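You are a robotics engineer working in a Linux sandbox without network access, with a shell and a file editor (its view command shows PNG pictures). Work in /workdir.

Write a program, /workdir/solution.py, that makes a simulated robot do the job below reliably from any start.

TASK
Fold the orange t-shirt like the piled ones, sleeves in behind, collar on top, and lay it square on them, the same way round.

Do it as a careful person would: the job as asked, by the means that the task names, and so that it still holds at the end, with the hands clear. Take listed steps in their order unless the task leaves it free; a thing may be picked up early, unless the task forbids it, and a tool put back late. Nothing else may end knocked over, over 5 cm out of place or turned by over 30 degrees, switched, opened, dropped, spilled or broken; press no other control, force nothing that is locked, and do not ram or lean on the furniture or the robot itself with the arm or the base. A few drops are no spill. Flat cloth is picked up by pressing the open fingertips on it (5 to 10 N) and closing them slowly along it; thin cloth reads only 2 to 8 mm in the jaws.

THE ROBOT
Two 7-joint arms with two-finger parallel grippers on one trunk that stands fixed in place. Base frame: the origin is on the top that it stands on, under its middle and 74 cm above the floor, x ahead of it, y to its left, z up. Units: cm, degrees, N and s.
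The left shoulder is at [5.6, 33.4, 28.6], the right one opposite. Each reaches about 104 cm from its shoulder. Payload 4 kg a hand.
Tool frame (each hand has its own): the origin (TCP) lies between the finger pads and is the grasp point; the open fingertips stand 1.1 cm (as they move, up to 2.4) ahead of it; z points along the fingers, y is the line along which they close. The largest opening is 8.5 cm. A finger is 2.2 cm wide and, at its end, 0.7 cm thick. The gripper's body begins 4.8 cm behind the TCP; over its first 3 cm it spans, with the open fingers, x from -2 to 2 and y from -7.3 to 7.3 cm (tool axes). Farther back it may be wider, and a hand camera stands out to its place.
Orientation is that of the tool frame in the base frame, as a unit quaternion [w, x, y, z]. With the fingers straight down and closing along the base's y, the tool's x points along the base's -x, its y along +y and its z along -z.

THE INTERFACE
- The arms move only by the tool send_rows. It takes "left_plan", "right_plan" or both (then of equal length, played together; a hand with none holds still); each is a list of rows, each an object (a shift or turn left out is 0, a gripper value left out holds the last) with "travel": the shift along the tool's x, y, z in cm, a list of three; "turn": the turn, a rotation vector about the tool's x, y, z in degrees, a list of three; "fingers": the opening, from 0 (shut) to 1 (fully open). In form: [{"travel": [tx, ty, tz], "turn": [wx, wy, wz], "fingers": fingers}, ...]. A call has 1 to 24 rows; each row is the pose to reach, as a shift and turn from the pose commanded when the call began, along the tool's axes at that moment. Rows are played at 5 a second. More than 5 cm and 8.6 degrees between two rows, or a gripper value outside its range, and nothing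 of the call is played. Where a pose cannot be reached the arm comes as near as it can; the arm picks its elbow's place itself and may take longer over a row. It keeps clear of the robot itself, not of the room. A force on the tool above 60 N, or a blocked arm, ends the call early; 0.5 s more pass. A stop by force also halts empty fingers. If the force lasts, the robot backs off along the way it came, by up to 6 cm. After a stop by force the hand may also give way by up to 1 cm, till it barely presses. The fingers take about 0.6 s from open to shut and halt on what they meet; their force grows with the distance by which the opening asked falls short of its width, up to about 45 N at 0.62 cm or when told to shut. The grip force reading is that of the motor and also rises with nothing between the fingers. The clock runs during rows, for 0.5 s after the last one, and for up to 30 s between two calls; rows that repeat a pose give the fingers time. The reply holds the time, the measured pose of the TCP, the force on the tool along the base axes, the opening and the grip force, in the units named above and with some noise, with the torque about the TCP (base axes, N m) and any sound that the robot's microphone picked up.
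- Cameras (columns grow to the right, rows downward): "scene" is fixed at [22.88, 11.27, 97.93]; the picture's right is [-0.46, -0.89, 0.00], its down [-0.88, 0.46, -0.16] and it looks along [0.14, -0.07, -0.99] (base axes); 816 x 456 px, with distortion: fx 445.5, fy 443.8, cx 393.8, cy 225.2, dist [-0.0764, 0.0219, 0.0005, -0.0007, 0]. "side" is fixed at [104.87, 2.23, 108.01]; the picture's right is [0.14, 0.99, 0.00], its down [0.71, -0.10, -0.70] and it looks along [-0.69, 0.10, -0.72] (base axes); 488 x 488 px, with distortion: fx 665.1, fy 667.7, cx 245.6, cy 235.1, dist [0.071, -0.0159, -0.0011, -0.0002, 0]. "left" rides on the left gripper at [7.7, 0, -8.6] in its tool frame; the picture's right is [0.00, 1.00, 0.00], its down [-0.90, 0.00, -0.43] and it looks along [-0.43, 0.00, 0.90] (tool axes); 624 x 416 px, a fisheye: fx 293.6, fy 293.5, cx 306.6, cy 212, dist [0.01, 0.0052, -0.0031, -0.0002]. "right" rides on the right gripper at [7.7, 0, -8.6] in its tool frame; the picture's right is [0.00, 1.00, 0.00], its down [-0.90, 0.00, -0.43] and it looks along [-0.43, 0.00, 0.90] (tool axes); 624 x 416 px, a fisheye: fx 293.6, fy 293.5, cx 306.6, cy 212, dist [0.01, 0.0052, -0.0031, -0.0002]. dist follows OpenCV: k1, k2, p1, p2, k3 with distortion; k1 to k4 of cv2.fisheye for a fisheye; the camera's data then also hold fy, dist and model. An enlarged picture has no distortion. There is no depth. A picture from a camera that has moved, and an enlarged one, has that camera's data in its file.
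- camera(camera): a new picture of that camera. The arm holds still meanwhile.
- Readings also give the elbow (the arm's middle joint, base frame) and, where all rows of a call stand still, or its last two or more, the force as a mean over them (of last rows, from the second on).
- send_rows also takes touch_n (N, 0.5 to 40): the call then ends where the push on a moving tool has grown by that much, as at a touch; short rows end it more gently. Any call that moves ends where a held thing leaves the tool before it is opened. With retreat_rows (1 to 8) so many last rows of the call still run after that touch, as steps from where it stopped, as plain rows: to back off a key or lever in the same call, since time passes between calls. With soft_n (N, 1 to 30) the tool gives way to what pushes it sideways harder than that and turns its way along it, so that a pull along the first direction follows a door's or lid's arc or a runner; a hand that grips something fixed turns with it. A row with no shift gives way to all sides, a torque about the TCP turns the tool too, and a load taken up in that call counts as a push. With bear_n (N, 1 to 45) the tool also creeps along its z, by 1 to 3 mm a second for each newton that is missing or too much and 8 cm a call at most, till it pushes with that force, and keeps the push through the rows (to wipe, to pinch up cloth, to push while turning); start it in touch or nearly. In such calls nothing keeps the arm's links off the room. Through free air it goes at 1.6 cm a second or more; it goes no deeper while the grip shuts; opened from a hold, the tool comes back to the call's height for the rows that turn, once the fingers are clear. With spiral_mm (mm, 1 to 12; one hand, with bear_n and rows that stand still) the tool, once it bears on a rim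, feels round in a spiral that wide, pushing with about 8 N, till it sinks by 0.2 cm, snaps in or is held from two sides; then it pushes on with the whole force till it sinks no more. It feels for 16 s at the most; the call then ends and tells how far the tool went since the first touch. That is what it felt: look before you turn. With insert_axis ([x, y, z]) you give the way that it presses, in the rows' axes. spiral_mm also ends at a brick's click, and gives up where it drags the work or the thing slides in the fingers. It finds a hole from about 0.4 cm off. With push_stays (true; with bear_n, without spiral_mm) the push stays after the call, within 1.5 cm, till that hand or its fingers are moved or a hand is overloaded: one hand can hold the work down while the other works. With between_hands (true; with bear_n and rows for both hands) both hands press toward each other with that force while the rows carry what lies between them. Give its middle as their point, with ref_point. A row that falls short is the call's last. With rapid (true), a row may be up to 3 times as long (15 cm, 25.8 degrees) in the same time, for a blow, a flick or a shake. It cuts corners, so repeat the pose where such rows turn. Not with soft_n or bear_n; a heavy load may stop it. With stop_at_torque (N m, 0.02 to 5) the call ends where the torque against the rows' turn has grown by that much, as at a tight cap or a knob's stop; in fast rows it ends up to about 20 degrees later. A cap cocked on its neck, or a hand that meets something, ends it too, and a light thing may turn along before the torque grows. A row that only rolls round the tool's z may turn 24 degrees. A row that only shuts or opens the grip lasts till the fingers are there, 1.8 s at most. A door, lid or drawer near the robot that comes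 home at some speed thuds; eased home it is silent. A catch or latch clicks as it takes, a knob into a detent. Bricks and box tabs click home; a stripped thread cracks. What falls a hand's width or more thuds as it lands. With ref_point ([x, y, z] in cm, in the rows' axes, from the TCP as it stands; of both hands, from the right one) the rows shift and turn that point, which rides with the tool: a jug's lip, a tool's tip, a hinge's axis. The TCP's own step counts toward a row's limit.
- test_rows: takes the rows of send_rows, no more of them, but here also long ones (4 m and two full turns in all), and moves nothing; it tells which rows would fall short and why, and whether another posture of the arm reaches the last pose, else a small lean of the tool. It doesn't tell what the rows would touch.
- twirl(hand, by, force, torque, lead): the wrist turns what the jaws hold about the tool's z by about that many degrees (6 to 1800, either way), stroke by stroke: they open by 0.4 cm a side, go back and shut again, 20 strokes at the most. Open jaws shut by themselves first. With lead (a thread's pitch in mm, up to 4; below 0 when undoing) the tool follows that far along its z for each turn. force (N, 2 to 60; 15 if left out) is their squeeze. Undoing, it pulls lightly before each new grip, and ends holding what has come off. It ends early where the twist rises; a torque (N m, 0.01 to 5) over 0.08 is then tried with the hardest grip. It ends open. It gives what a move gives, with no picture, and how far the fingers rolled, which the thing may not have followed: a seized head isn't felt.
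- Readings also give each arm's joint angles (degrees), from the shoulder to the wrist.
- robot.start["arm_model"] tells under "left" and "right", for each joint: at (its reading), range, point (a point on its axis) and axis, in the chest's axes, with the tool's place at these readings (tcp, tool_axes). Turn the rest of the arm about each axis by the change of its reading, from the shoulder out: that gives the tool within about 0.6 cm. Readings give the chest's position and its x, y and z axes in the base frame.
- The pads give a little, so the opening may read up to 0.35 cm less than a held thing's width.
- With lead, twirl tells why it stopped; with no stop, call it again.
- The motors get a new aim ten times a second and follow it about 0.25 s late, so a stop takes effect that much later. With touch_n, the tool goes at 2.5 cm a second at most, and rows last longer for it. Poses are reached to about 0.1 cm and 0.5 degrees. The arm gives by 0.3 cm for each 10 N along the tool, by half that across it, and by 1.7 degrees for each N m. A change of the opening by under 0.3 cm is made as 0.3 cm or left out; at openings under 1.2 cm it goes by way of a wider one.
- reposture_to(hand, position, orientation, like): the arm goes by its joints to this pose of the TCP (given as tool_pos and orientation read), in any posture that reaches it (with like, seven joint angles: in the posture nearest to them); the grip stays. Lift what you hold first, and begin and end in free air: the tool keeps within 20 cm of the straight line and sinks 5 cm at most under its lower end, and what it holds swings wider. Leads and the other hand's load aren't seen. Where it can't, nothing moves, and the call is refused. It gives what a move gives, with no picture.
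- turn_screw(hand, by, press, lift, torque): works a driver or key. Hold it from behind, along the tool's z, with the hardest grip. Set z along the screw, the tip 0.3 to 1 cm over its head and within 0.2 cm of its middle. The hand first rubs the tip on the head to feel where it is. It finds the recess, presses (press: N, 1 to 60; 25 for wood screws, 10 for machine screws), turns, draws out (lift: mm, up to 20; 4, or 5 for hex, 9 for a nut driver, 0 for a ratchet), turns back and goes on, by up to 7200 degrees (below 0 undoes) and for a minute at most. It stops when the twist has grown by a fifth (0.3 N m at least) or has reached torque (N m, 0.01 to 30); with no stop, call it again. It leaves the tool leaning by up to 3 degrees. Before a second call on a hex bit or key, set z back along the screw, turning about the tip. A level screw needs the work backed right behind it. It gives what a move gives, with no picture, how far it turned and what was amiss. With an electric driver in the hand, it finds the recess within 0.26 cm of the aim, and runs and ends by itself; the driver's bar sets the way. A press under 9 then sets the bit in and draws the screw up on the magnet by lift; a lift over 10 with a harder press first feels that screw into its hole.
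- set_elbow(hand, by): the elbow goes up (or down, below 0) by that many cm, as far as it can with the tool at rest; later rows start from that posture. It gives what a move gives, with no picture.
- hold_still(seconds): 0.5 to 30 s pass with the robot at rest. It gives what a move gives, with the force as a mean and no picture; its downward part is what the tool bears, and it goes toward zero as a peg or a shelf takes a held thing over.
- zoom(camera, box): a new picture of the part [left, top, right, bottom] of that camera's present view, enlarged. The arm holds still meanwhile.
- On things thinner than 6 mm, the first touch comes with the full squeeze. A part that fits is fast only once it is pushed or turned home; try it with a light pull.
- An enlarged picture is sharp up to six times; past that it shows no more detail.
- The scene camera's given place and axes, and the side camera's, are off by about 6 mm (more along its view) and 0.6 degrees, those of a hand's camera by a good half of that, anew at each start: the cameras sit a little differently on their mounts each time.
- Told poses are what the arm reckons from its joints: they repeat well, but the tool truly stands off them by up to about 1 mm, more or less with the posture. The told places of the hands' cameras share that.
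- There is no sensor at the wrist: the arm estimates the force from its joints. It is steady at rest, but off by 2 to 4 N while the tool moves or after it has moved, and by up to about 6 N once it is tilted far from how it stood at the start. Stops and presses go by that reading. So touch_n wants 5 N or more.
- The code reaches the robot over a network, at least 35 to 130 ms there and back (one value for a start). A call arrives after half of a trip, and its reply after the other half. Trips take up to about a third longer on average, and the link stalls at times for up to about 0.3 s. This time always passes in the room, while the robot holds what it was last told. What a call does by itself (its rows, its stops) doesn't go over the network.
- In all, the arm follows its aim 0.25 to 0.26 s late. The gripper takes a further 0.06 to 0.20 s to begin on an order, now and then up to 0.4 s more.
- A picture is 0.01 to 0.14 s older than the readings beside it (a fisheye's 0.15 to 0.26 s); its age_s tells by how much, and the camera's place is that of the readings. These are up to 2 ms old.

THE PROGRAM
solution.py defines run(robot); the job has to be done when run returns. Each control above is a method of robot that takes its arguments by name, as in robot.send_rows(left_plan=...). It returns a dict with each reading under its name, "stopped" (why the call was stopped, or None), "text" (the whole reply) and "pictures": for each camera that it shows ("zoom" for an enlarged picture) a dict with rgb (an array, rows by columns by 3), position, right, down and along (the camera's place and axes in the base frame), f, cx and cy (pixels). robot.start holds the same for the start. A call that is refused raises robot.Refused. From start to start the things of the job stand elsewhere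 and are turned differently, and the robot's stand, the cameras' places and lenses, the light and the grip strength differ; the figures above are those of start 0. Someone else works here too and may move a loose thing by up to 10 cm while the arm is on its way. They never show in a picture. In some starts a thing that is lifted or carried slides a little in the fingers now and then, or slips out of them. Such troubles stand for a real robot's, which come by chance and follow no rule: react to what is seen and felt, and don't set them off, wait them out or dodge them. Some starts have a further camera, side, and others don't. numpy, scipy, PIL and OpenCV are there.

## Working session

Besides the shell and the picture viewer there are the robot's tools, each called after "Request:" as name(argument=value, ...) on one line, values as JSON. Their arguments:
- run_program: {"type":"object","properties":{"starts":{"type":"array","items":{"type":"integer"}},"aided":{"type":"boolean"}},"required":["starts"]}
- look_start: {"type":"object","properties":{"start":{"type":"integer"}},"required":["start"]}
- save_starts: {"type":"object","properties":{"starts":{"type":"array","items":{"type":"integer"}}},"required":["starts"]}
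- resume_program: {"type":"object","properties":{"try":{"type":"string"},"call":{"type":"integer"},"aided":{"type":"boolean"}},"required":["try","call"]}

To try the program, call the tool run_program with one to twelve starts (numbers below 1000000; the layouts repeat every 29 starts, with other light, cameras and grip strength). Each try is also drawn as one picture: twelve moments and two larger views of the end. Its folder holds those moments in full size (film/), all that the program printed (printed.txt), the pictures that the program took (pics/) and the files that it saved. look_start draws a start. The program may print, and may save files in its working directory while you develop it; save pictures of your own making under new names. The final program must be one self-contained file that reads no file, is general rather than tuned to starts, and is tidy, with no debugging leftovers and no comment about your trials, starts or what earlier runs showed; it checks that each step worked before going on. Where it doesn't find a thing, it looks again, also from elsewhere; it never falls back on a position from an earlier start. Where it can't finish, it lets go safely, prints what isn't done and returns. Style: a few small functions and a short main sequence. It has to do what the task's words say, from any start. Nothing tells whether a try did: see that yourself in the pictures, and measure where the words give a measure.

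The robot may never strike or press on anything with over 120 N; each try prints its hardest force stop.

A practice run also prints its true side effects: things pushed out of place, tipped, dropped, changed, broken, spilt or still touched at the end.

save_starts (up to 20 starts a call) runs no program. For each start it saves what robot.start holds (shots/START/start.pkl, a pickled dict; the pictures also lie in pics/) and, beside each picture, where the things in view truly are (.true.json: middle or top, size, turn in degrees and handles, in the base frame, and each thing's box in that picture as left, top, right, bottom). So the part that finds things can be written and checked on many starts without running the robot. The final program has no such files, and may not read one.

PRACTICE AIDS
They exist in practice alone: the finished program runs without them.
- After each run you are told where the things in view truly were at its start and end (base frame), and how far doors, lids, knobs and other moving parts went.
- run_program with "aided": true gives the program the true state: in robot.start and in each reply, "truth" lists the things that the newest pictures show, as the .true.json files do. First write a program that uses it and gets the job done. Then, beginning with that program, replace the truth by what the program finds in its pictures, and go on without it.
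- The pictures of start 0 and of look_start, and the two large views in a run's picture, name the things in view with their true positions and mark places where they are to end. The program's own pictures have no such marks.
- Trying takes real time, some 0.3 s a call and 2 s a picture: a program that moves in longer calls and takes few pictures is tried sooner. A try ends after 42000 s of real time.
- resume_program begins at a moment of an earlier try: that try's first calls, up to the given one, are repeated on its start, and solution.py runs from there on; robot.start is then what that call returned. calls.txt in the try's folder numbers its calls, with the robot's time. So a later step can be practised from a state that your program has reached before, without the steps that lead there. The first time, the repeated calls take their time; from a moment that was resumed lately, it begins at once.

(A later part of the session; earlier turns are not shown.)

```bash
cd /workdir; sed -n 340,700p src/d_job.py
```

```text
        if rig.holding:
            let_go(rig)


# ---------------------------------------------------------------- spreading

NEAR_INSET, FAR_INSET = 2, 5  # how far inside its ends the trailed shirt is held
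TWISTS = (50, -40, 140)  # how far the hanging shirt is turned before it is trailed, round by round
Grip = namedtuple("Grip", "along across inset")  # where two hands hold the flat shirt, and how far inside its edge
BY_HEM, BY_SHOULDERS, BY_NECK = Grip(-39.2, 13.3, 3), Grip(-6.7, 12.5, 3), Grip(-2.7, 5.8, 2.5)


def outermost(scene, shirt, score):
    """The frame at the point of the outline with the best score, among those that fingers can be set on."""
    ring = outline(shirt)
    hindrance = 4 * over(2.5 - lookup(scene.edge, ring)) + 2 * over(1.5 - lookup(scene.clear, ring))
    return corner_at(shirt, ring[np.argmax(score(ring) - hindrance)])


def broad_corner(scene, shirt):
    middle, rounded = MAP[shirt].mean(), depth_in(morph(shirt, cv2.MORPH_OPEN, 3))
    return outermost(scene, shirt, lambda ring: np.abs(ring - middle) + 0.8 * lookup(rounded, ring))


def next_corner(scene, shirt, held, rounds):
    """A corner to try: after a round that failed, the far end of that round or else one that was not held."""
    if not held:
        return broad_corner(scene, shirt)
    if rounds % 3:
        return outermost(scene, shirt, lambda ring: np.abs(ring - held[0]) - np.abs(ring - held[1]) / 2)
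    middle = MAP[shirt].mean()
    return outermost(scene, shirt, lambda ring: np.abs(ring - middle) - over(12 - np.abs(ring - np.c_[held])).sum(0))


def draw_out(rig, scene, shirt, corner, twist):
    """Lift the shirt by a corner and trail it along the table; give the frame of that corner."""
    hold, sites, stops = Frame(corner.world(-NEAR_INSET), corner.ahead), scene.sites(), laying_stops(42, 6)
    ends = [sites.origin, sites.world(-39)]
    costs = scene.effort(*ends[::-1 if scene.pile.frame.ahead.real < 0 else 1]) + scene.crowding(sites.world(TRAILED))
    costs += 3 * scene.brink(sites.world(np.array([-24, -36, -48])), 14) + scene.aloof(sites.world(-22))
    stop_places, results = sites.world(stops[0][::2]), []
    for hand in HANDS:
        def planner(site):
            return cheapest([plan_ways({hand: way}, (0, -15, 15)) for way in solo_ways(hold, site, stops, twist)])

        carrying = reach_cost(hand, stop_places) + scene.straying(stop_places, stops[1][::2])
        results.append(choose_site(sites, costs + carrying.sum(1) + reach_cost(hand, hold.origin), planner))
    _, site, ways = cheapest(results)
    pinch(rig, scene, ways, shirt)
    hang(rig, ways)
    carry(rig, ways, HANGING + 1)
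    let_go(rig)
    return site


def stretch(rig, scene, ways):
    """Draw the hands apart till the hanging cloth is taut, and fit the rest of their ways to that width."""
    def apart():
        return abs(place_of(rig.pose("left") - rig.pose("right")))

    planned = place_of(ways["left"][-1] - ways["right"][-1])
    outward = make_pose(unit(planned) * (52 - apart()) / 2, 0, 0)
    rig.move({"left": [rig.pose("left") + outward], "right": [rig.pose("right") - outward]}, touch_n=5)
    rig.call("hold_still", seconds=0.5)
    check_held(rig)
    change, results = unit(planned) * (apart() - 1) - planned, []
    for share in (0.5, 0.25, 0.75, 0, 1):
        moved = {hand: make_pose(place_of(ways[hand]) + part * change, *ways[hand].T[2:4])[HANGING:]
                 for hand, part in zip(HANDS, (share, share - 1))}
        cost, moved = plan_ways(moved)
        results.append((cost + abs(share - 0.5) + scene.effort(*(place_of(moved[hand][-1:]) for hand in HANDS)), moved))
    return cheapest(results)[1]


def opening_cost(scene, sites, stops, nearward, leftward):
    """How awkward it is to lay the opened shirt at these sites, with its near end and the left hand to those sides."""
    shoulders = [sites.world(-8 + 22 * nearward), sites.world(-23 + 8 * nearward)]
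    cloth = sites.world(OPENED.real + nearward * OPENED.imag)
    return (carrying_cost(scene, sites, stops, 23 * leftward) + scene.crowding(cloth) + scene.aloof(sites.world(-13))
            + scene.effort(*shoulders[::1 if nearward == leftward else -1]) + 1.5 * nearward.imag)


def plan_opening(scene, near, far):
    """The best site and ways for laying the shirt down by the holds at its two ends."""
    span, sites, stops, results = near.origin - far.origin, scene.sites(), laying_stops(32, 3), []
    for nearward, leftward in itertools.product((1j, -1j), repeat=2):
        hold, left = Frame(far.origin + span / 2, unit(span) / nearward), leftward * abs(span) / 2

        def planner(site):
            ways = pair_ways(hold, 0, site, stops, left, 46 / abs(span))
            for hand, corner in zip(HANDS, (near, far) if nearward == leftward else (far, near)):
                ways[hand][0, 3] += np.clip(bearing((corner.ahead / span) ** 2) / 2, -45, 45)
            return plan_ways(ways, (0, -20, 20))

        if pair_cost(hold.world(left), hold.world(-left)) < pair_cost(hold.world(-left), hold.world(left)) + 3:
            turning = np.abs(sites.ahead - hold.ahead)[:, 0] ** 2 / 2
            results.append(choose_site(sites, opening_cost(scene, sites, stops, nearward, leftward) + turning, planner))
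    return cheapest(results)[1:]


def open_out(rig, scene, trail):
    """Take both ends of the trailed shirt, hang it taut and lay it down; give its likely frame and the places held."""
    shirt = look_for_shirt(rig, trail.world(-20)).shirt
    near = outermost(scene, shirt, lambda ring: trail.local(ring).real - np.abs(trail.local(ring).imag) / 4)
    far = outermost(scene, shirt, lambda ring: np.abs(ring - near.origin))
    near, far = Frame(near.world(-NEAR_INSET), near.ahead), Frame(far.world(-FAR_INSET), far.ahead)
    site, ways = plan_opening(scene, near, far)
    pinch(rig, scene, ways, shirt)
    rig.squeeze()
    hang(rig, ways)
    laying = stretch(rig, scene, ways)
    carry(rig, laying)
    let_go(rig, 2 * site.ahead)
    order = sorted(HANDS, key=lambda hand: abs(place_of(ways[hand][0]) - near.origin))
    return Frame(site.world(8), site.ahead), [place_of(laying[hand][-1]) for hand in order]


def edge_hold(scene, shirt, frame, grip):
    """A hold for two hands just inside the cloth's edge ahead of a frame, and the local place of its left end."""
    local = frame.local(MAP[morph(shirt, cv2.MORPH_OPEN, 1)])
    holds = frame.world(local - grip.inset)
    hindrance = (over(3 - np.abs(lookup(scene.clear, frame.world(local - 1)))) ** 2
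                 + over(4.2 - lookup(scene.edge, holds)) ** 2 + 4 * over(1.2 - lookup(depth_in(shirt), holds)) ** 2)
    score = local.real - 1.5 * hindrance
    left, right = (holds[np.argmax(score - 4 * np.abs(local.imag - side))] for side in (grip.across, -grip.across))
    return Frame((left + right) / 2, unit(left - right) / 1j), 1j * abs(left - right) / 2


def spread(rig, scene, shirt, frame, grip, turn_over=False):
    """Lift the shirt by one end and lay it where it can be folded; give its likely frame, or None if out of reach."""
    from_middle = grip.along - HEM.real / 2
    end, (flats, folding), results = np.sign(from_middle), scene.folding, []
    hold, across = edge_hold(scene, shirt, Frame(frame.origin, end * frame.ahead), grip)
    outward, hold = hold.ahead, Frame(hold.origin, -hold.ahead if turn_over else hold.ahead)
    sites = Frame(flats.world(grip.along), end * flats.ahead)
    stops = laying_stops(abs(from_middle) - HEM.real / 2, 3, 5)
    for left in (across, -across):
        def planner(site):
            return plan_ways(pair_ways(hold, -outward, site, stops, left), (0, -25, 25, -55, 55))

        carrying = carrying_cost(scene, sites, stops, left) + pair_cost(hold.world(left), hold.world(-left))
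        results.append(choose_site(sites, folding + 0.3 * carrying, planner, 6))
    _, site, ways = cheapest(results)
    if not is_safe(ways):
        return None
    pinch(rig, scene, ways, shirt, outward)
    hang(rig, ways)
    carry(rig, ways, HANGING + 1)
    let_go(rig, 4 * site.ahead)
    return Frame(site.world(-end * grip.along), end * site.ahead)


def sleeves_aside(scene, shirt, frame):
    """Tell that no sleeve lies on the body: each one shows beside it, or hangs over the table's edge."""
    local = frame.local(MAP[shirt])
    return all(area((side * local.imag > HEM.imag + 1) & (local.real > WAIST)) > 9
               or lookup(scene.edge, frame.world(-12 + 18j * side)) < 1 for side in (1, -1))


def ready_to_fold(scene, view, frame, lifts):
    """Tell if the flat shirt lies face up and at a good enough site; less will do after several lifts."""
    return (area(view.printed) > 10 and (lifts > 2 or sleeves_aside(scene, view.shirt, frame))
            and folding_cost(scene, frame) < scene.folding[1].min() + 10 + 10 * lifts)


def ends_in_shape(scene, shirt, guess):
    """The grips at those ends of the shirt that can be made out, each with the frame which that end gives."""
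    skirt_misfit, skirt = likeliest_match(shirt, SKIRT, guess, scene.edge < 0.5)
    upper_misfit, upper = match(shirt, YOKE, guess)
    if upper_misfit > 0.35 or abs(upper.origin - guess.origin) > 6:
        upper_misfit, upper = cheapest([match(shirt, edges) for edges in (UPPER_EDGE, mirrored(UPPER_EDGE))])
    return [(BY_HEM, skirt)] * int(skirt_misfit < 0.74) + [(BY_SHOULDERS, upper)] * int(upper_misfit < 0.73)


def free_edge(shirt, held):
    """The frame of a shirt whose hem would run from the corner that hung lowest to the nearer place held."""
    ring = outline(shirt)
    lowest = ring[np.argmax(np.abs(((ring - held[0]) / (held[1] - held[0])).imag))]
    corner = ring[np.argmax(np.abs(ring - lowest) - 0.7 * np.abs(ring - min(held, key=lambda at: abs(at - lowest))))]
    ahead = 1j * unit(lowest - corner) * np.sign(((MAP[shirt].mean() - lowest) / (lowest - corner)).imag)
    return Frame((lowest + corner) / 2 - HEM.real * ahead, ahead)


def spread_by_any(rig, scene, view, ends):
    """Spread the shirt by the first end in reach, turning it over if it lies face down; give the grip and its frame."""
    for grip, frame in ends:
        face_down = area(view.printed) < 1.5 and frame.local(MAP[view.shirt]).real.max() > -6
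        laid = spread(rig, scene, view.shirt, frame, grip, face_down)
        if laid:
            return grip, laid
    return None, None


def lay_flat(rig, scene, guess):
    """Get the shirt to lie flat, face up, at a good site; give its frame, at the neck."""
    held, rounds, lifts, grip = [], 0, 0, None
    while rig.time() < TIME_LIMIT:
        view = look_for_shirt(rig, guess.world(-21))
        ends = sorted(ends_in_shape(scene, view.shirt, guess), key=lambda end: end[0] == grip)
        misfit, whole = match(view.shirt, SKIRT + YOKE)
        flat = misfit < 1 and BY_HEM in dict(ends)
        if flat and ready_to_fold(scene, view, whole, lifts):
            return whole
        if flat:
            ends = [(BY_HEM, whole), (BY_SHOULDERS, whole)]
        elif lifts > 3 or area(view.shirt) < 600:
            ends = []
        elif held and not lifts:
            ends.append((BY_HEM, free_edge(view.shirt, held)))
        (grip, guess), lifts = spread_by_any(rig, scene, view, ends), lifts + 1
        if not grip:
            trail = draw_out(rig, scene, view.shirt, next_corner(scene, view.shirt, held, rounds), TWISTS[rounds % 3])
            (guess, held), rounds, lifts = open_out(rig, scene, trail), rounds + 1, 0
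    raise Impasse("the shirt would not lie flat")


# ---------------------------------------------------------------- folding

WAIST_INSET = 3.2  # how far inside its sides the strip is held
SLACK, ROLL = 0.4, 12  # while it hangs the hands close in and roll inward, which keeps the tucked sides in
LAST_STOP = -9.2  # where along the pile the waist is set down
ROUNDING = 1.1  # by how much a folded shirt is larger than its top looks


def shape(left, right):
    """The edges that show of a shirt that is that wide to either side of its middle."""
    hem = HEM.real + 1j * np.array([left, left, -right, -right]) + [17, 0, 0, 17]
    return [[-1.3 - 8j, *NECKLINE, -1.3 + 8j], hem]


def tuck(rig, scene, shirt, frame, side, drag):
    """Lift one fold line till the side beyond it hangs free, and lay the line back with that side underneath."""
    outward, local = 1j * side * frame.ahead, frame.local(MAP[shirt])
    line = local.real[np.abs(local.imag - side * (FOLD - 1)) < 1]
    ends = min(np.percentile(line, 99.5) - 2.7, COLLAR_END + 1), line.min() + 2
    inward, heights = np.array([0, 4.2, 14, 7, -drag]), [0, 10.4, 16, 8, 1.2]
    ways = [make_pose(frame.world(end + 1j * side * fold) - inward * outward, heights, bearing(frame.ahead))
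            for end, fold in zip(ends, (FOLD - TAPER, FOLD + TAPER))]
    _, ways = cheapest([plan_ways(dict(zip(order, ways)), (0, -12, 12)) for order in (HANDS, HANDS[::-1])])
    pinch(rig, scene, ways, shirt)
    carry(rig, ways, 1, 3)
    carry(rig, ways, 3, step=3)
    let_go(rig, outward)


def plan_piling(pile, hold, across):
    """The cost and the ways of bringing a strip onto the pile, held that far to either side of its waist."""
    length, shares = -WAIST - 1, np.array([1, 1, 0.5, 0])
    stops = LAST_STOP + length * shares, PILE_TOP + length * shares + [3, 0, 1.2, 2.4]
    ways = pair_ways(hold, 0, pile, stops, 1j * across * np.sign(pile.ahead.real))
    inward = np.r_[0, np.ones(len(shares) + 2), 0] * unit(place_of(ways["right"] - ways["left"]))
    closing_in = make_pose(SLACK * inward, 0, 0, ROLL * inward)
    return plan_ways({"left": ways["left"] + closing_in, "right": ways["right"] - closing_in}, (0,), range(-40, 41, 10))


def pile_up(rig, scene, shirt, strip):
    """Lift the strip by its waist, so that it hangs doubled, and lay it on the pile with the collar half on top."""
    if not look_for_pile(rig, scene, scene.pile.frame.origin):
        raise Setback("the pile is not in full view")
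    waist, local = strip.length / 2 + WAIST, strip.frame.local(MAP[shirt])
    low, high = np.percentile(local.imag[np.abs(local.real - waist) < 2], [1, 99])
    hold = Frame(strip.frame.world(waist + 0.5j * (low + high)), strip.frame.ahead)
    _, ways = plan_piling(scene.pile.frame, hold, (high - low) / 2 - WAIST_INSET)
    pinch(rig, scene, ways, shirt, kind=DEEP)
    hang(rig, ways)
    carry(rig, ways, HANGING + 1, step=2.5)
    let_go(rig, 0, 3.5)


def fold_and_pile(rig, scene, frame):
    """Tuck both sides under, sleeves and all, till nothing stands out; then double the strip onto the pile."""
    widths = {1: HEM.imag, -1: HEM.imag}
    for _ in range(6):
        shirt = look_for_shirt(rig, frame.world(-20), 0.6).shirt
        misfit, frame = match(shirt, shape(*widths.values()), frame)
        if misfit > 1.4:
            break
        across = frame.local(MAP[shirt]).imag
        standing_out = [side for side in widths if (side * across).max() > STRIP + 1.6]
        with recovering(rig, scene):
            if not standing_out:
                return pile_up(rig, scene, shirt, box_round(shirt, frame.ahead))
            side = max(standing_out, key=widths.get)
            tuck(rig, scene, shirt, frame, side, drag=1 if widths[-side] > STRIP else 0)
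            widths[side] = STRIP
    raise Setback("the shirt is out of shape")


def flaws_of(view, pile):
    """What may be amiss with the piled shirt, each as a share of what would still pass."""
    ring, emblem = pile.frame.local(outline(view.shirt)), pile.frame.local(MAP[view.printed])
    overhangs = np.array([xy(ring).max(0), -xy(ring).min(0)]) - (np.array(pile[1:]) + ROUNDING) / 2
    flanks = [side * ring.imag[(side * ring.imag > 5) & (np.abs(ring.real) < 9)] for side in (1, -1)]
    return {"its edges are off those of the pile": np.abs(overhangs).max() / 2.5,
            "its size is not that of the others": np.abs(overhangs.sum(0)).max() / 2.5,
            "something sticks out": max(flank.max() - np.median(flank) if len(flank) else 9 for flank in flanks) / 1.5,
            "it is not square": (1 - area(view.shirt) / np.ptp(xy(ring), axis=0).prod()) / 0.2,
            "its front is not in the middle on top": abs(emblem.imag.mean()) / 2.5 if area(view.printed) > 20 else 9,
            "the pile shows beside it": area(view.blue) / 70}


def inspect(rig, scene):
    """A view of the piled shirt, its worst flaw and how grave that is."""
    view = look_for_shirt(rig, scene.pile.frame.origin, PILE_TOP + 1)
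    return view, *max(flaws_of(view, scene.pile).items(), key=lambda flaw: flaw[1])


# ---------------------------------------------------------------- the job

LAST_REFOLD, TIME_LIMIT = 900, 1400  # s


def do_job(rig):
    """Go through the steps, anew after a setback, till the shirt lies neatly on the pile."""
    scene = guess = None
    for _ in range(20):
        with recovering(rig, scene):
            if not scene:
                scene, guess = survey(rig)
                continue
            fold_and_pile(rig, scene, lay_flat(rig, scene, guess))
            view, flaw, gravity = inspect(rig, scene)
            if gravity < 1:
                return
            if rig.time() > LAST_REFOLD:
                raise Impasse("the shirt lies on the pile, but " + flaw)
            print("Folding again:", flaw)
            folded = box_round(view.shirt, scene.pile.frame.ahead).frame
            guess = spread(rig, scene, view.shirt, folded, BY_NECK) or Frame(folded.world(21), folded.ahead)
    raise Impasse("the shirt is not folded on the pile")


def run(robot):
    try:
        do_job(Rig(robot))
        print("The shirt lies folded on the pile.")
    except Impasse as reason:
        print("Not done:", reason)
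```

```bash
cd /workdir; cat tmp/f3.py; cat tmp/f1.py; cat tmp/f2.py; cat tmp/v.py; cat src/harness.py 2>/dev/null || cat dev/harness.py; ls runs | tail -30
```

```text
"""Edges of the shirt about its true middle line, before and after each tuck."""
import sys,glob,os,re,ast,pickle; sys.path.insert(0,'/workdir/dev')
import mock,cam,numpy as np,cv2
from multiprocessing import Pool
S=mock.load()
def job(run):
    L=open(f'/workdir/runs/{run}/log.txt').read().split('\n'); F=[f for f in sorted(glob.glob(f'/workdir/runs/{run}/pics/*.png')) if not os.path.basename(f).startswith('000') and re.search('left|right',os.path.basename(f))]; k=0; out=[]; last=None
    for l in L:
        m=re.match(r'\d+ t\S+ w\d+ (\S+) (left|right)( TRUTH own (\S+) neck (\S+) open \S+ top (\S+)|$)',l)
        if m: last=(F[k] if k<len(F) else None),m; k+=1
        m=re.match(r'   match n11 (\S+) at \((\S+),(\S+)\) (\S+)',l)
        if m and last and last[0] and last[1][4]:
            f=S.Frame(complex(float(m[2]),float(m[3])),S.heading(float(m[4]))); v=S.read_view(cam.load(last[0]),.6); q=f.local(S.MAP[v.shirt]); n=f.local(complex(*ast.literal_eval(last[1][5])[:2]))
            e=[(q.imag[abs(q.real-x)<.5].max(),q.imag[abs(q.real-x)<.5].min()) if (abs(q.real-x)<.5).any() else (0,0) for x in (-5,-13,-22,-31,-38)]; p=f.local(S.MAP[v.printed]).mean() if v.printed.any() else 0j
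            out.append(dict(kind='look',f=last[0],frame=(f.origin,f.ahead),neck=n,edges=np.array(e),printed=p,misfit=float(m[1])))
        m=re.match(r'\d+ t\S+ w\d+ tuck/pinch/press_and_close',l)
        if m and 'TOUCH' not in l and out:
            H=[(h,[float(a) for a in p.split(',')]) for h,p,w in re.findall(r'\| ([lr]) \[([^]]*)\] F\S+ w(\S+)',l) if float(w)<1.3]
            if H: out.append(dict(kind='pinch',at=[(h,S.Frame(*[o for o in out if o['kind']=='look'][-1]['frame']).local(complex(*p[:2])),p) for h,p in H]))
        if l.startswith('   ALL ['):
            T={t['name'].split()[-2]:t for t in ast.literal_eval(l[7:])}
            if 'blue' in T and 'orange' in T:
                o=complex(*T['blue']['centre'][:2]); a=S.heading(T['blue']['yaw']+90); n=complex(*T['orange']['neck'][:2]); a*=np.sign(((n-o)/a).real); c=np.array([(complex(*p[:2])-o)/a for p in T['orange']['corners']]); n=(n-o)/a
                out.append(dict(kind='piled',neck=n,rel=n.imag-c[c.real>0].imag.mean()))
    return out
if __name__=='__main__':
    runs=[os.path.basename(d) for d in sorted(glob.glob('/workdir/runs/0[12][0-9]_start*')) if os.path.exists(d+'/log.txt') and os.path.basename(d)>=sys.argv[1]]
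    with Pool(2) as p: R=p.map(job,runs)
    pickle.dump(dict(zip(runs,R)),open('/workdir/tmp/tucks.pkl','wb'))
    for run,r in zip(runs,R):
        print(run)
        for o in r:
            if o['kind']=='look': print('  ',os.path.basename(o['f'])[:3],'%.2f neck %4.1f %4.1f print %4.1f  L'%(o['misfit'],o['neck'].real,o['neck'].imag,o['printed'].imag),*['%4.1f'%a for a in o['edges'][:,0]],' R',*['%4.1f'%-a for a in o['edges'][:,1]])
            elif o['kind']=='pinch': print('      pinch',*['%s %.1f %.1f'%(h,z.real,z.imag) for h,z,_ in o['at']])
            else: print('      PILED neck %.1f rel %.1f'%(o['neck'].imag,o['rel']))
"""Every piled result: top view with the pile's box, and the truth in the pile's frame."""
import sys,glob,os,re,ast; sys.path.insert(0,'/workdir/dev')
from fin import *
ims=[];labs=[]
for run in sys.argv[2:]:
    o,a=pile_of(run); L=open(f'/workdir/runs/{run}/log.txt').read().split('\n'); F=[f for f in sorted(glob.glob(f'/workdir/runs/{run}/pics/*.png')) if not os.path.basename(f).startswith('000') and re.search('left|right',os.path.basename(f))]; k=0
    for l in L:
        m=re.match(r'\d+ t\S+ w\d+ (\S+) (left|right)( TRUTH own (\S+) neck (\S+) open \S+ top (\S+)|$)',l)
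        if m: last=F[k] if k<len(F) else None,m; k+=1
        if l.startswith('   flaws'):
            f,m=last; im=boxes(rect(load(f),o,a,5.5)); own=np.array([complex(*p[:2]) for p in ast.literal_eval(m[4])]+[complex(*ast.literal_eval(m[5])[:2])]); q=(own-o)/a
            for z,t in zip(q,'HHSSN'): cv2.putText(im,t,(round(11*(17-z.imag))-4,round(11*(17-z.real))+4),0,.4,(255,0,0),1)
            ims.append(im); labs.append(run.replace('start','')+' '+os.path.basename(f)[:3]); print(labs[-1],'neck',np.round(q[-1],1),'top',m[6],l.strip().replace("'",''))
cv2.imwrite('/workdir/tmp/a.png',sheet(ims,int(sys.argv[1]),None,labs))
"""True place of every piled shirt in the true pile's frame."""
import sys,glob,os,re,ast,numpy as np
H=lambda d:np.exp(1j*np.radians(d)); R=[]
for d in sorted(glob.glob('/workdir/runs/0[12][0-9]_start*')):
    if not os.path.exists(d+'/log.txt') or os.path.basename(d)<sys.argv[1]: continue
    est=None
    for l in open(d+'/log.txt'):
        m=re.match(r'   pile True \((\S+),(\S+)\) (\S+)',l)
        if m: est=complex(float(m[1]),float(m[2])),float(m[3])
        m=re.match(r'   box \S+ \S+ (\S+) x (\S+)',l)
        if m: box=m[1],m[2]
        if l.startswith('   ALL ['):
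            T={t['name'].split()[-2]:t for t in ast.literal_eval(l[7:])}
            if 'blue' not in T or 'orange' not in T: print(os.path.basename(d),'hidden'); continue
            o=complex(*T['blue']['centre'][:2]); a=H(T['blue']['yaw']+90); a*=np.sign((H(est[1])/a).real); f=lambda p:(complex(*p[:2])-o)/a
            c=np.array([f(p) for p in T['orange']['corners']]); n=f(T['orange']['neck']); e=(est[0]-o)/a
            top=c[c.real>0]; bot=c[c.real<0]
            if len(top)!=2: print(os.path.basename(d),'odd'); continue
            row=[e.real,e.imag,np.degrees(np.angle(H(est[1])/a)),top.real.mean(),bot.real.mean(),top.imag.max(),top.imag.min(),bot.imag.max(),bot.imag.min(),n.real,n.imag,n.imag-top.imag.mean(),T['orange']['top_z']]; R.append(row)
            print('%-13s est %4.1f %4.1f %4.1f | top %4.1f bottom %5.1f | top L %4.1f R %5.1f bottom L %4.1f R %5.1f | neck %4.1f %4.1f rel %4.1f z %.1f'%(os.path.basename(d),*row),'pile %4.0f'%np.degrees(np.angle(a)),'strip',*box)
R=np.array(R); print(np.round(R.mean(0),1)); print(np.round(R.std(0),1))
import sys; sys.path.insert(0,'/workdir/dev'); from variants import write
write({},int(sys.argv[1]),''.join(a+'\n' for a in sys.argv[2:]))
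import time as _time, sys as _sys
_LOG = open('log.txt', 'w'); _T0 = _time.time(); _N = [0]
def log(*a): _LOG.write(' '.join(map(str, a)) + '\n'); _LOG.flush()
def _r(v, n=1): return str(np.round(np.asarray(v, float), n).tolist()).replace(' ', '').replace('.0,', ',').replace('.0]', ']')
def _c(z): return '(%.1f,%.1f)' % (np.real(z), np.imag(z))
def _where():
    f = _sys._getframe(2); st = []
    while f:
        if f.f_globals is globals() and not f.f_code.co_name.startswith(('_', '<')) and f.f_code.co_name not in ('call', 'move', 'run', 'picture'): st.append(f.f_code.co_name)
        f = f.f_back
    return '/'.join(st[::-1][-3:])
class _Out(BaseException): pass
_call = Rig.call
def _logged(self, control, **k):
    if _time.time() - _T0 > WALL and not self.holding: raise _Out()
    r = _call(self, control, **k); _N[0] += 1
    head = '%d t%.1f w%d %s %s' % (_N[0], self.state['time_s'], _time.time() - _T0, _where(), k.get('camera', ''))
    if control == 'camera':
        for t in r.get('truth') or []:
            if 'own_corners' in t: head += ' TRUTH own %s neck %s open %s top %s' % (_r(t['own_corners']), _r(t['neck']), t['lies_open'], t['top_z'])
    else:
        for h in HANDS:
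            if h + '_plan' in k or k.get('hand') == h: head += ' | %s %s F%s w%s ff%.0f q%s' % (h[0], _r(self.pose(h)), _r(r[h + '_force'], 0), r[h + '_grip_width'], r[h + '_finger_force'], _r(r[h + '_joint angles'], 0))
        odd = [l for l in r['text'].split('\n') if l and not l.startswith(('left_', 'right_', 'chest', 'time', 'truth')) and 'joints allow' not in l]
        if r['stopped'] or odd: head += ' !! %s %s' % (str(r['stopped'])[:110].replace('the force on the tool changed by as much as was asked; the commanded pose now', 'TOUCH'), str(odd)[:200] if not r['stopped'] else '')
    log(head); return r
Rig.call = _logged
def _spy(name, after):
    f = globals()[name]
    def _g(*a, **k):
        r = f(*a, **k); after(r, *a, **k); return r
    globals()[name] = _g
def _shots(r, rig, *a, **k):
    for c in ('scene', 'side'):
        if c in rig.robot.start['pictures']: rig.call('camera', camera=c)
_spy('carry', _shots)
_spy('match', lambda r, m, e, *a, **k: log('   match n%d %.2f at %s %.0f area %d' % (sum(map(len, e)), r[0], _c(r[1].origin), bearing(r[1].ahead), area(m))))
_spy('folding_sites', lambda r, *a: log('   folding min %.1f' % r[1].min()))
_spy('plan_piling', lambda r, *a: 'folding_sites' in _where() or log('   piling %.1f' % r[0]))
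_spy('ready_to_fold', lambda r, sc, v, f, n: log('   ready', r, n, area(v.printed), sleeves_aside(sc, v.shirt, f), '%.1f' % tucking_cost(sc, f)))
_spy('choose_site', lambda r, *a: log('   site %.1f %s %.0f' % (r[0], _c(r[1].origin), bearing(r[1].ahead))))
_spy('find_pile', lambda r, *a: log('   pile', r[1], '%s %.1f %.1f x %.1f' % (_c(r[0].frame.origin), bearing(r[0].frame.ahead), r[0].length, r[0].width)))
_spy('flaws_of', lambda r, *a: log('   flaws', {k.split()[1]: round(float(x), 2) for k, x in r.items()}))
_spy('box_round', lambda r, *a: log('   box %s %.1f %.1f x %.1f' % (_c(r.frame.origin), bearing(r.frame.ahead), r.length, r.width)))
_pile_up = pile_up
WAISTS = []
def pile_up(rig, *a):
    v = WAISTS.pop(0) if WAISTS else {}; old = {k: globals()[k] for k in v}; globals().update(v); log('   WAIST', v)
    try: _pile_up(rig, *a)
    finally: globals().update(old)
    _shots(None, rig); log('   ALL', rig.call('camera', camera='scene').get('truth'))
_inspect = inspect
FORCE = 0
def inspect(*a):
    global FORCE
    view, flaw, gravity = _inspect(*a); FORCE -= 1
    return view, flaw, (gravity if FORCE < 0 else 2)
_spy('free_edge', lambda r, *a: log('   free_edge %s %.0f' % (_c(r.origin), bearing(r.ahead))))
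_spy('is_safe', lambda r, *a: r or log('   PRINT unsafe'))
_print = print
def print(*a, **k):
    _print(*a, **k)
    if not k: log('   PRINT', *a)
_run = run
def run(robot):
    v = VARIANTS.get((*robot.start['left_tool_pos'], *robot.start['right_tool_pos']), {}); globals().update(v); log(v)
    try: _run(robot)
    except _Out: print('wall')
    except Exception:
        import traceback; log(traceback.format_exc()); print('EXC')
WALL = 6000
VARIANTS = {}
016_start17
016_start24
016_start25
016_start26
016_start9
017_start0
017_start13
017_start15
017_start16
017_start19
017_start23
018_start1
018_start15
018_start16
018_start21
018_start28
018_start7
019_start408
019_start414
019_start417
019_start420
019_start421
019_start428
020_start414
021_start437
021_start439
021_start440
021_start445
021_start455
021_start462
```

```bash
cd /workdir; python3 tmp/f1.py 4 021_start437 021_start439 021_start440 021_start445 021_start455 021_start462; python3 tmp/f2.py 019
```

```text
021_437 179 neck (9.6+2.6j) top 8.2 flaws {edges: 0.69, size: 0.38, sticks: 0.44, is: 0.56, front: 0.73, pile: 0.9}
021_437 296 neck (10+2j) top 8.2 flaws {edges: 0.53, size: 0.42, sticks: 0.35, is: 0.48, front: 0.52, pile: 0.34}
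021_439 176 neck (9.7+0.7j) top 9.0 flaws {edges: 0.54, size: 0.47, sticks: 0.27, is: 0.43, front: 0.65, pile: 0.1}
021_439 291 neck (10.4-2.7j) top 9.5 flaws {edges: 0.34, size: 0.31, sticks: 0.45, is: 0.52, front: 0.38, pile: 0.15}
021_440 138 neck (8.9-0.3j) top 7.8 flaws {edges: 0.56, size: 0.37, sticks: 0.66, is: 0.61, front: 0.11, pile: 0.05}
021_440 291 neck (8.1+1.5j) top 8.2 flaws {edges: 0.56, size: 0.46, sticks: 0.63, is: 0.61, front: 0.34, pile: 0.0}
021_445 135 neck (10.2-1.1j) top 8.3 flaws {edges: 0.67, size: 0.7, sticks: 0.58, is: 0.63, front: 0.58, pile: 0.15}
021_445 292 neck (9.6-1j) top 8.5 flaws {edges: 0.59, size: 0.47, sticks: 0.32, is: 0.43, front: 0.92, pile: 0.17}
021_455 138 neck (9.9-4.6j) top 8.5 flaws {edges: 0.55, size: 0.87, sticks: 0.8, is: 0.7, front: 0.96, pile: 0.22}
021_462 195 neck (10.3+0.6j) top 7.7 flaws {edges: 0.57, size: 0.64, sticks: 0.35, is: 0.45, front: 0.1, pile: 0.32}
019_start414  est  0.2 -0.1 -0.1 | top  9.8 bottom -10.3 | top L  8.6 R  -8.7 bottom L  8.0 R  -8.3 | neck 10.3  0.6 rel  0.7 z 9.0 pile  124 strip 41.9 19.6
019_start417  est -0.1 -0.3 -0.1 | top  9.3 bottom -11.4 | top L  9.4 R  -9.1 bottom L  8.0 R  -8.9 | neck  9.9  0.1 rel -0.1 z 8.1 pile  109 strip 43.3 19.2
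019_start420  est -0.5 -0.5 -0.2 | top  9.5 bottom -11.6 | top L  8.4 R -10.3 bottom L  8.6 R  -8.9 | neck  9.9 -0.4 rel  0.6 z 8.3 pile  148 strip 42.9 19.6
019_start421  est -0.3  0.2  0.4 | top  8.7 bottom -11.6 | top L  8.6 R  -9.8 bottom L  8.3 R  -8.8 | neck  8.8 -1.8 rel -1.2 z 8.4 pile  149 strip 43.0 18.5
019_start428  est  0.1 -0.1  1.0 | top  9.5 bottom -11.0 | top L  8.5 R  -8.8 bottom L  8.3 R  -8.7 | neck  9.7 -0.1 rel  0.1 z 8.8 pile -147 strip 43.6 18.5
021_start437  est -0.4  0.7 -1.0 | top  9.1 bottom -11.8 | top L 10.4 R  -8.0 bottom L  9.0 R  -7.2 | neck  9.6  2.6 rel  1.4 z 8.2 pile -166 strip 43.2 19.6
021_start437  est -0.4  0.7 -0.3 | top  9.3 bottom -11.4 | top L  9.9 R  -8.2 bottom L 10.0 R  -8.4 | neck 10.0  2.0 rel  1.2 z 8.2 pile -166 strip 43.4 19.7
021_start439  est -0.4  0.2 -0.6 | top 10.3 bottom -11.1 | top L  7.6 R  -7.9 bottom L  9.1 R  -7.5 | neck  9.8  2.7 rel  2.9 z 9.0 pile  165 strip 42.4 19.0
021_start439  est -0.4  0.2  0.4 | top 10.0 bottom -11.2 | top L  9.8 R  -5.8 bottom L  8.3 R  -7.5 | neck 10.6 -0.7 rel -2.6 z 9.5 pile  165 strip 42.6 17.9
021_start440  est -0.9 -0.2  0.6 | top  8.0 bottom -12.4 | top L  8.8 R -10.0 bottom L  9.0 R  -8.7 | neck  8.9 -0.3 rel  0.3 z 7.8 pile -172 strip 42.8 19.6
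021_start440  est -0.9 -0.1 -0.3 | top  8.0 bottom -11.9 | top L  9.9 R  -8.4 bottom L  9.3 R  -8.5 | neck  8.1  1.5 rel  0.7 z 8.2 pile -172 strip 42.2 19.2
021_start445  est -0.5 -0.0  0.4 | top  9.5 bottom -11.3 | top L 10.5 R  -8.1 bottom L  8.5 R  -9.3 | neck 10.2 -1.1 rel -2.2 z 8.3 pile  122 strip 42.4 20.8
021_start445  est -0.6  0.0  0.2 | top  8.4 bottom -11.7 | top L  9.7 R  -9.9 bottom L  8.8 R  -9.7 | neck  9.6 -1.0 rel -0.9 z 8.5 pile  122 strip 43.1 19.9
021_start455  est -0.2  0.1  0.6 | top  8.7 bottom -11.8 | top L 10.5 R -10.0 bottom L  9.1 R  -8.7 | neck 10.4 -3.1 rel -3.3 z 8.5 pile  174 strip 43.0 19.7
021_start455  est -0.5 -0.2  1.3 | top  9.2 bottom -11.3 | top L 10.0 R  -8.0 bottom L  8.0 R  -8.2 | neck 10.8  2.0 rel  1.0 z 9.6 pile  174 strip 43.1 18.3
021_start462  est -0.3 -0.1  1.7 | top  9.1 bottom -11.8 | top L  9.4 R -10.7 bottom L  8.0 R  -9.6 | neck 10.1  0.5 rel  1.2 z 7.7 pile -156 strip 43.5 19.2
[ -0.4   0.    0.3   9.1 -11.5   9.4  -8.9   8.6  -8.5   9.8   0.2  -0.
   8.5]
[0.3 0.3 0.7 0.6 0.5 0.8 1.2 0.6 0.7 0.7 1.6 1.6 0.5]
```

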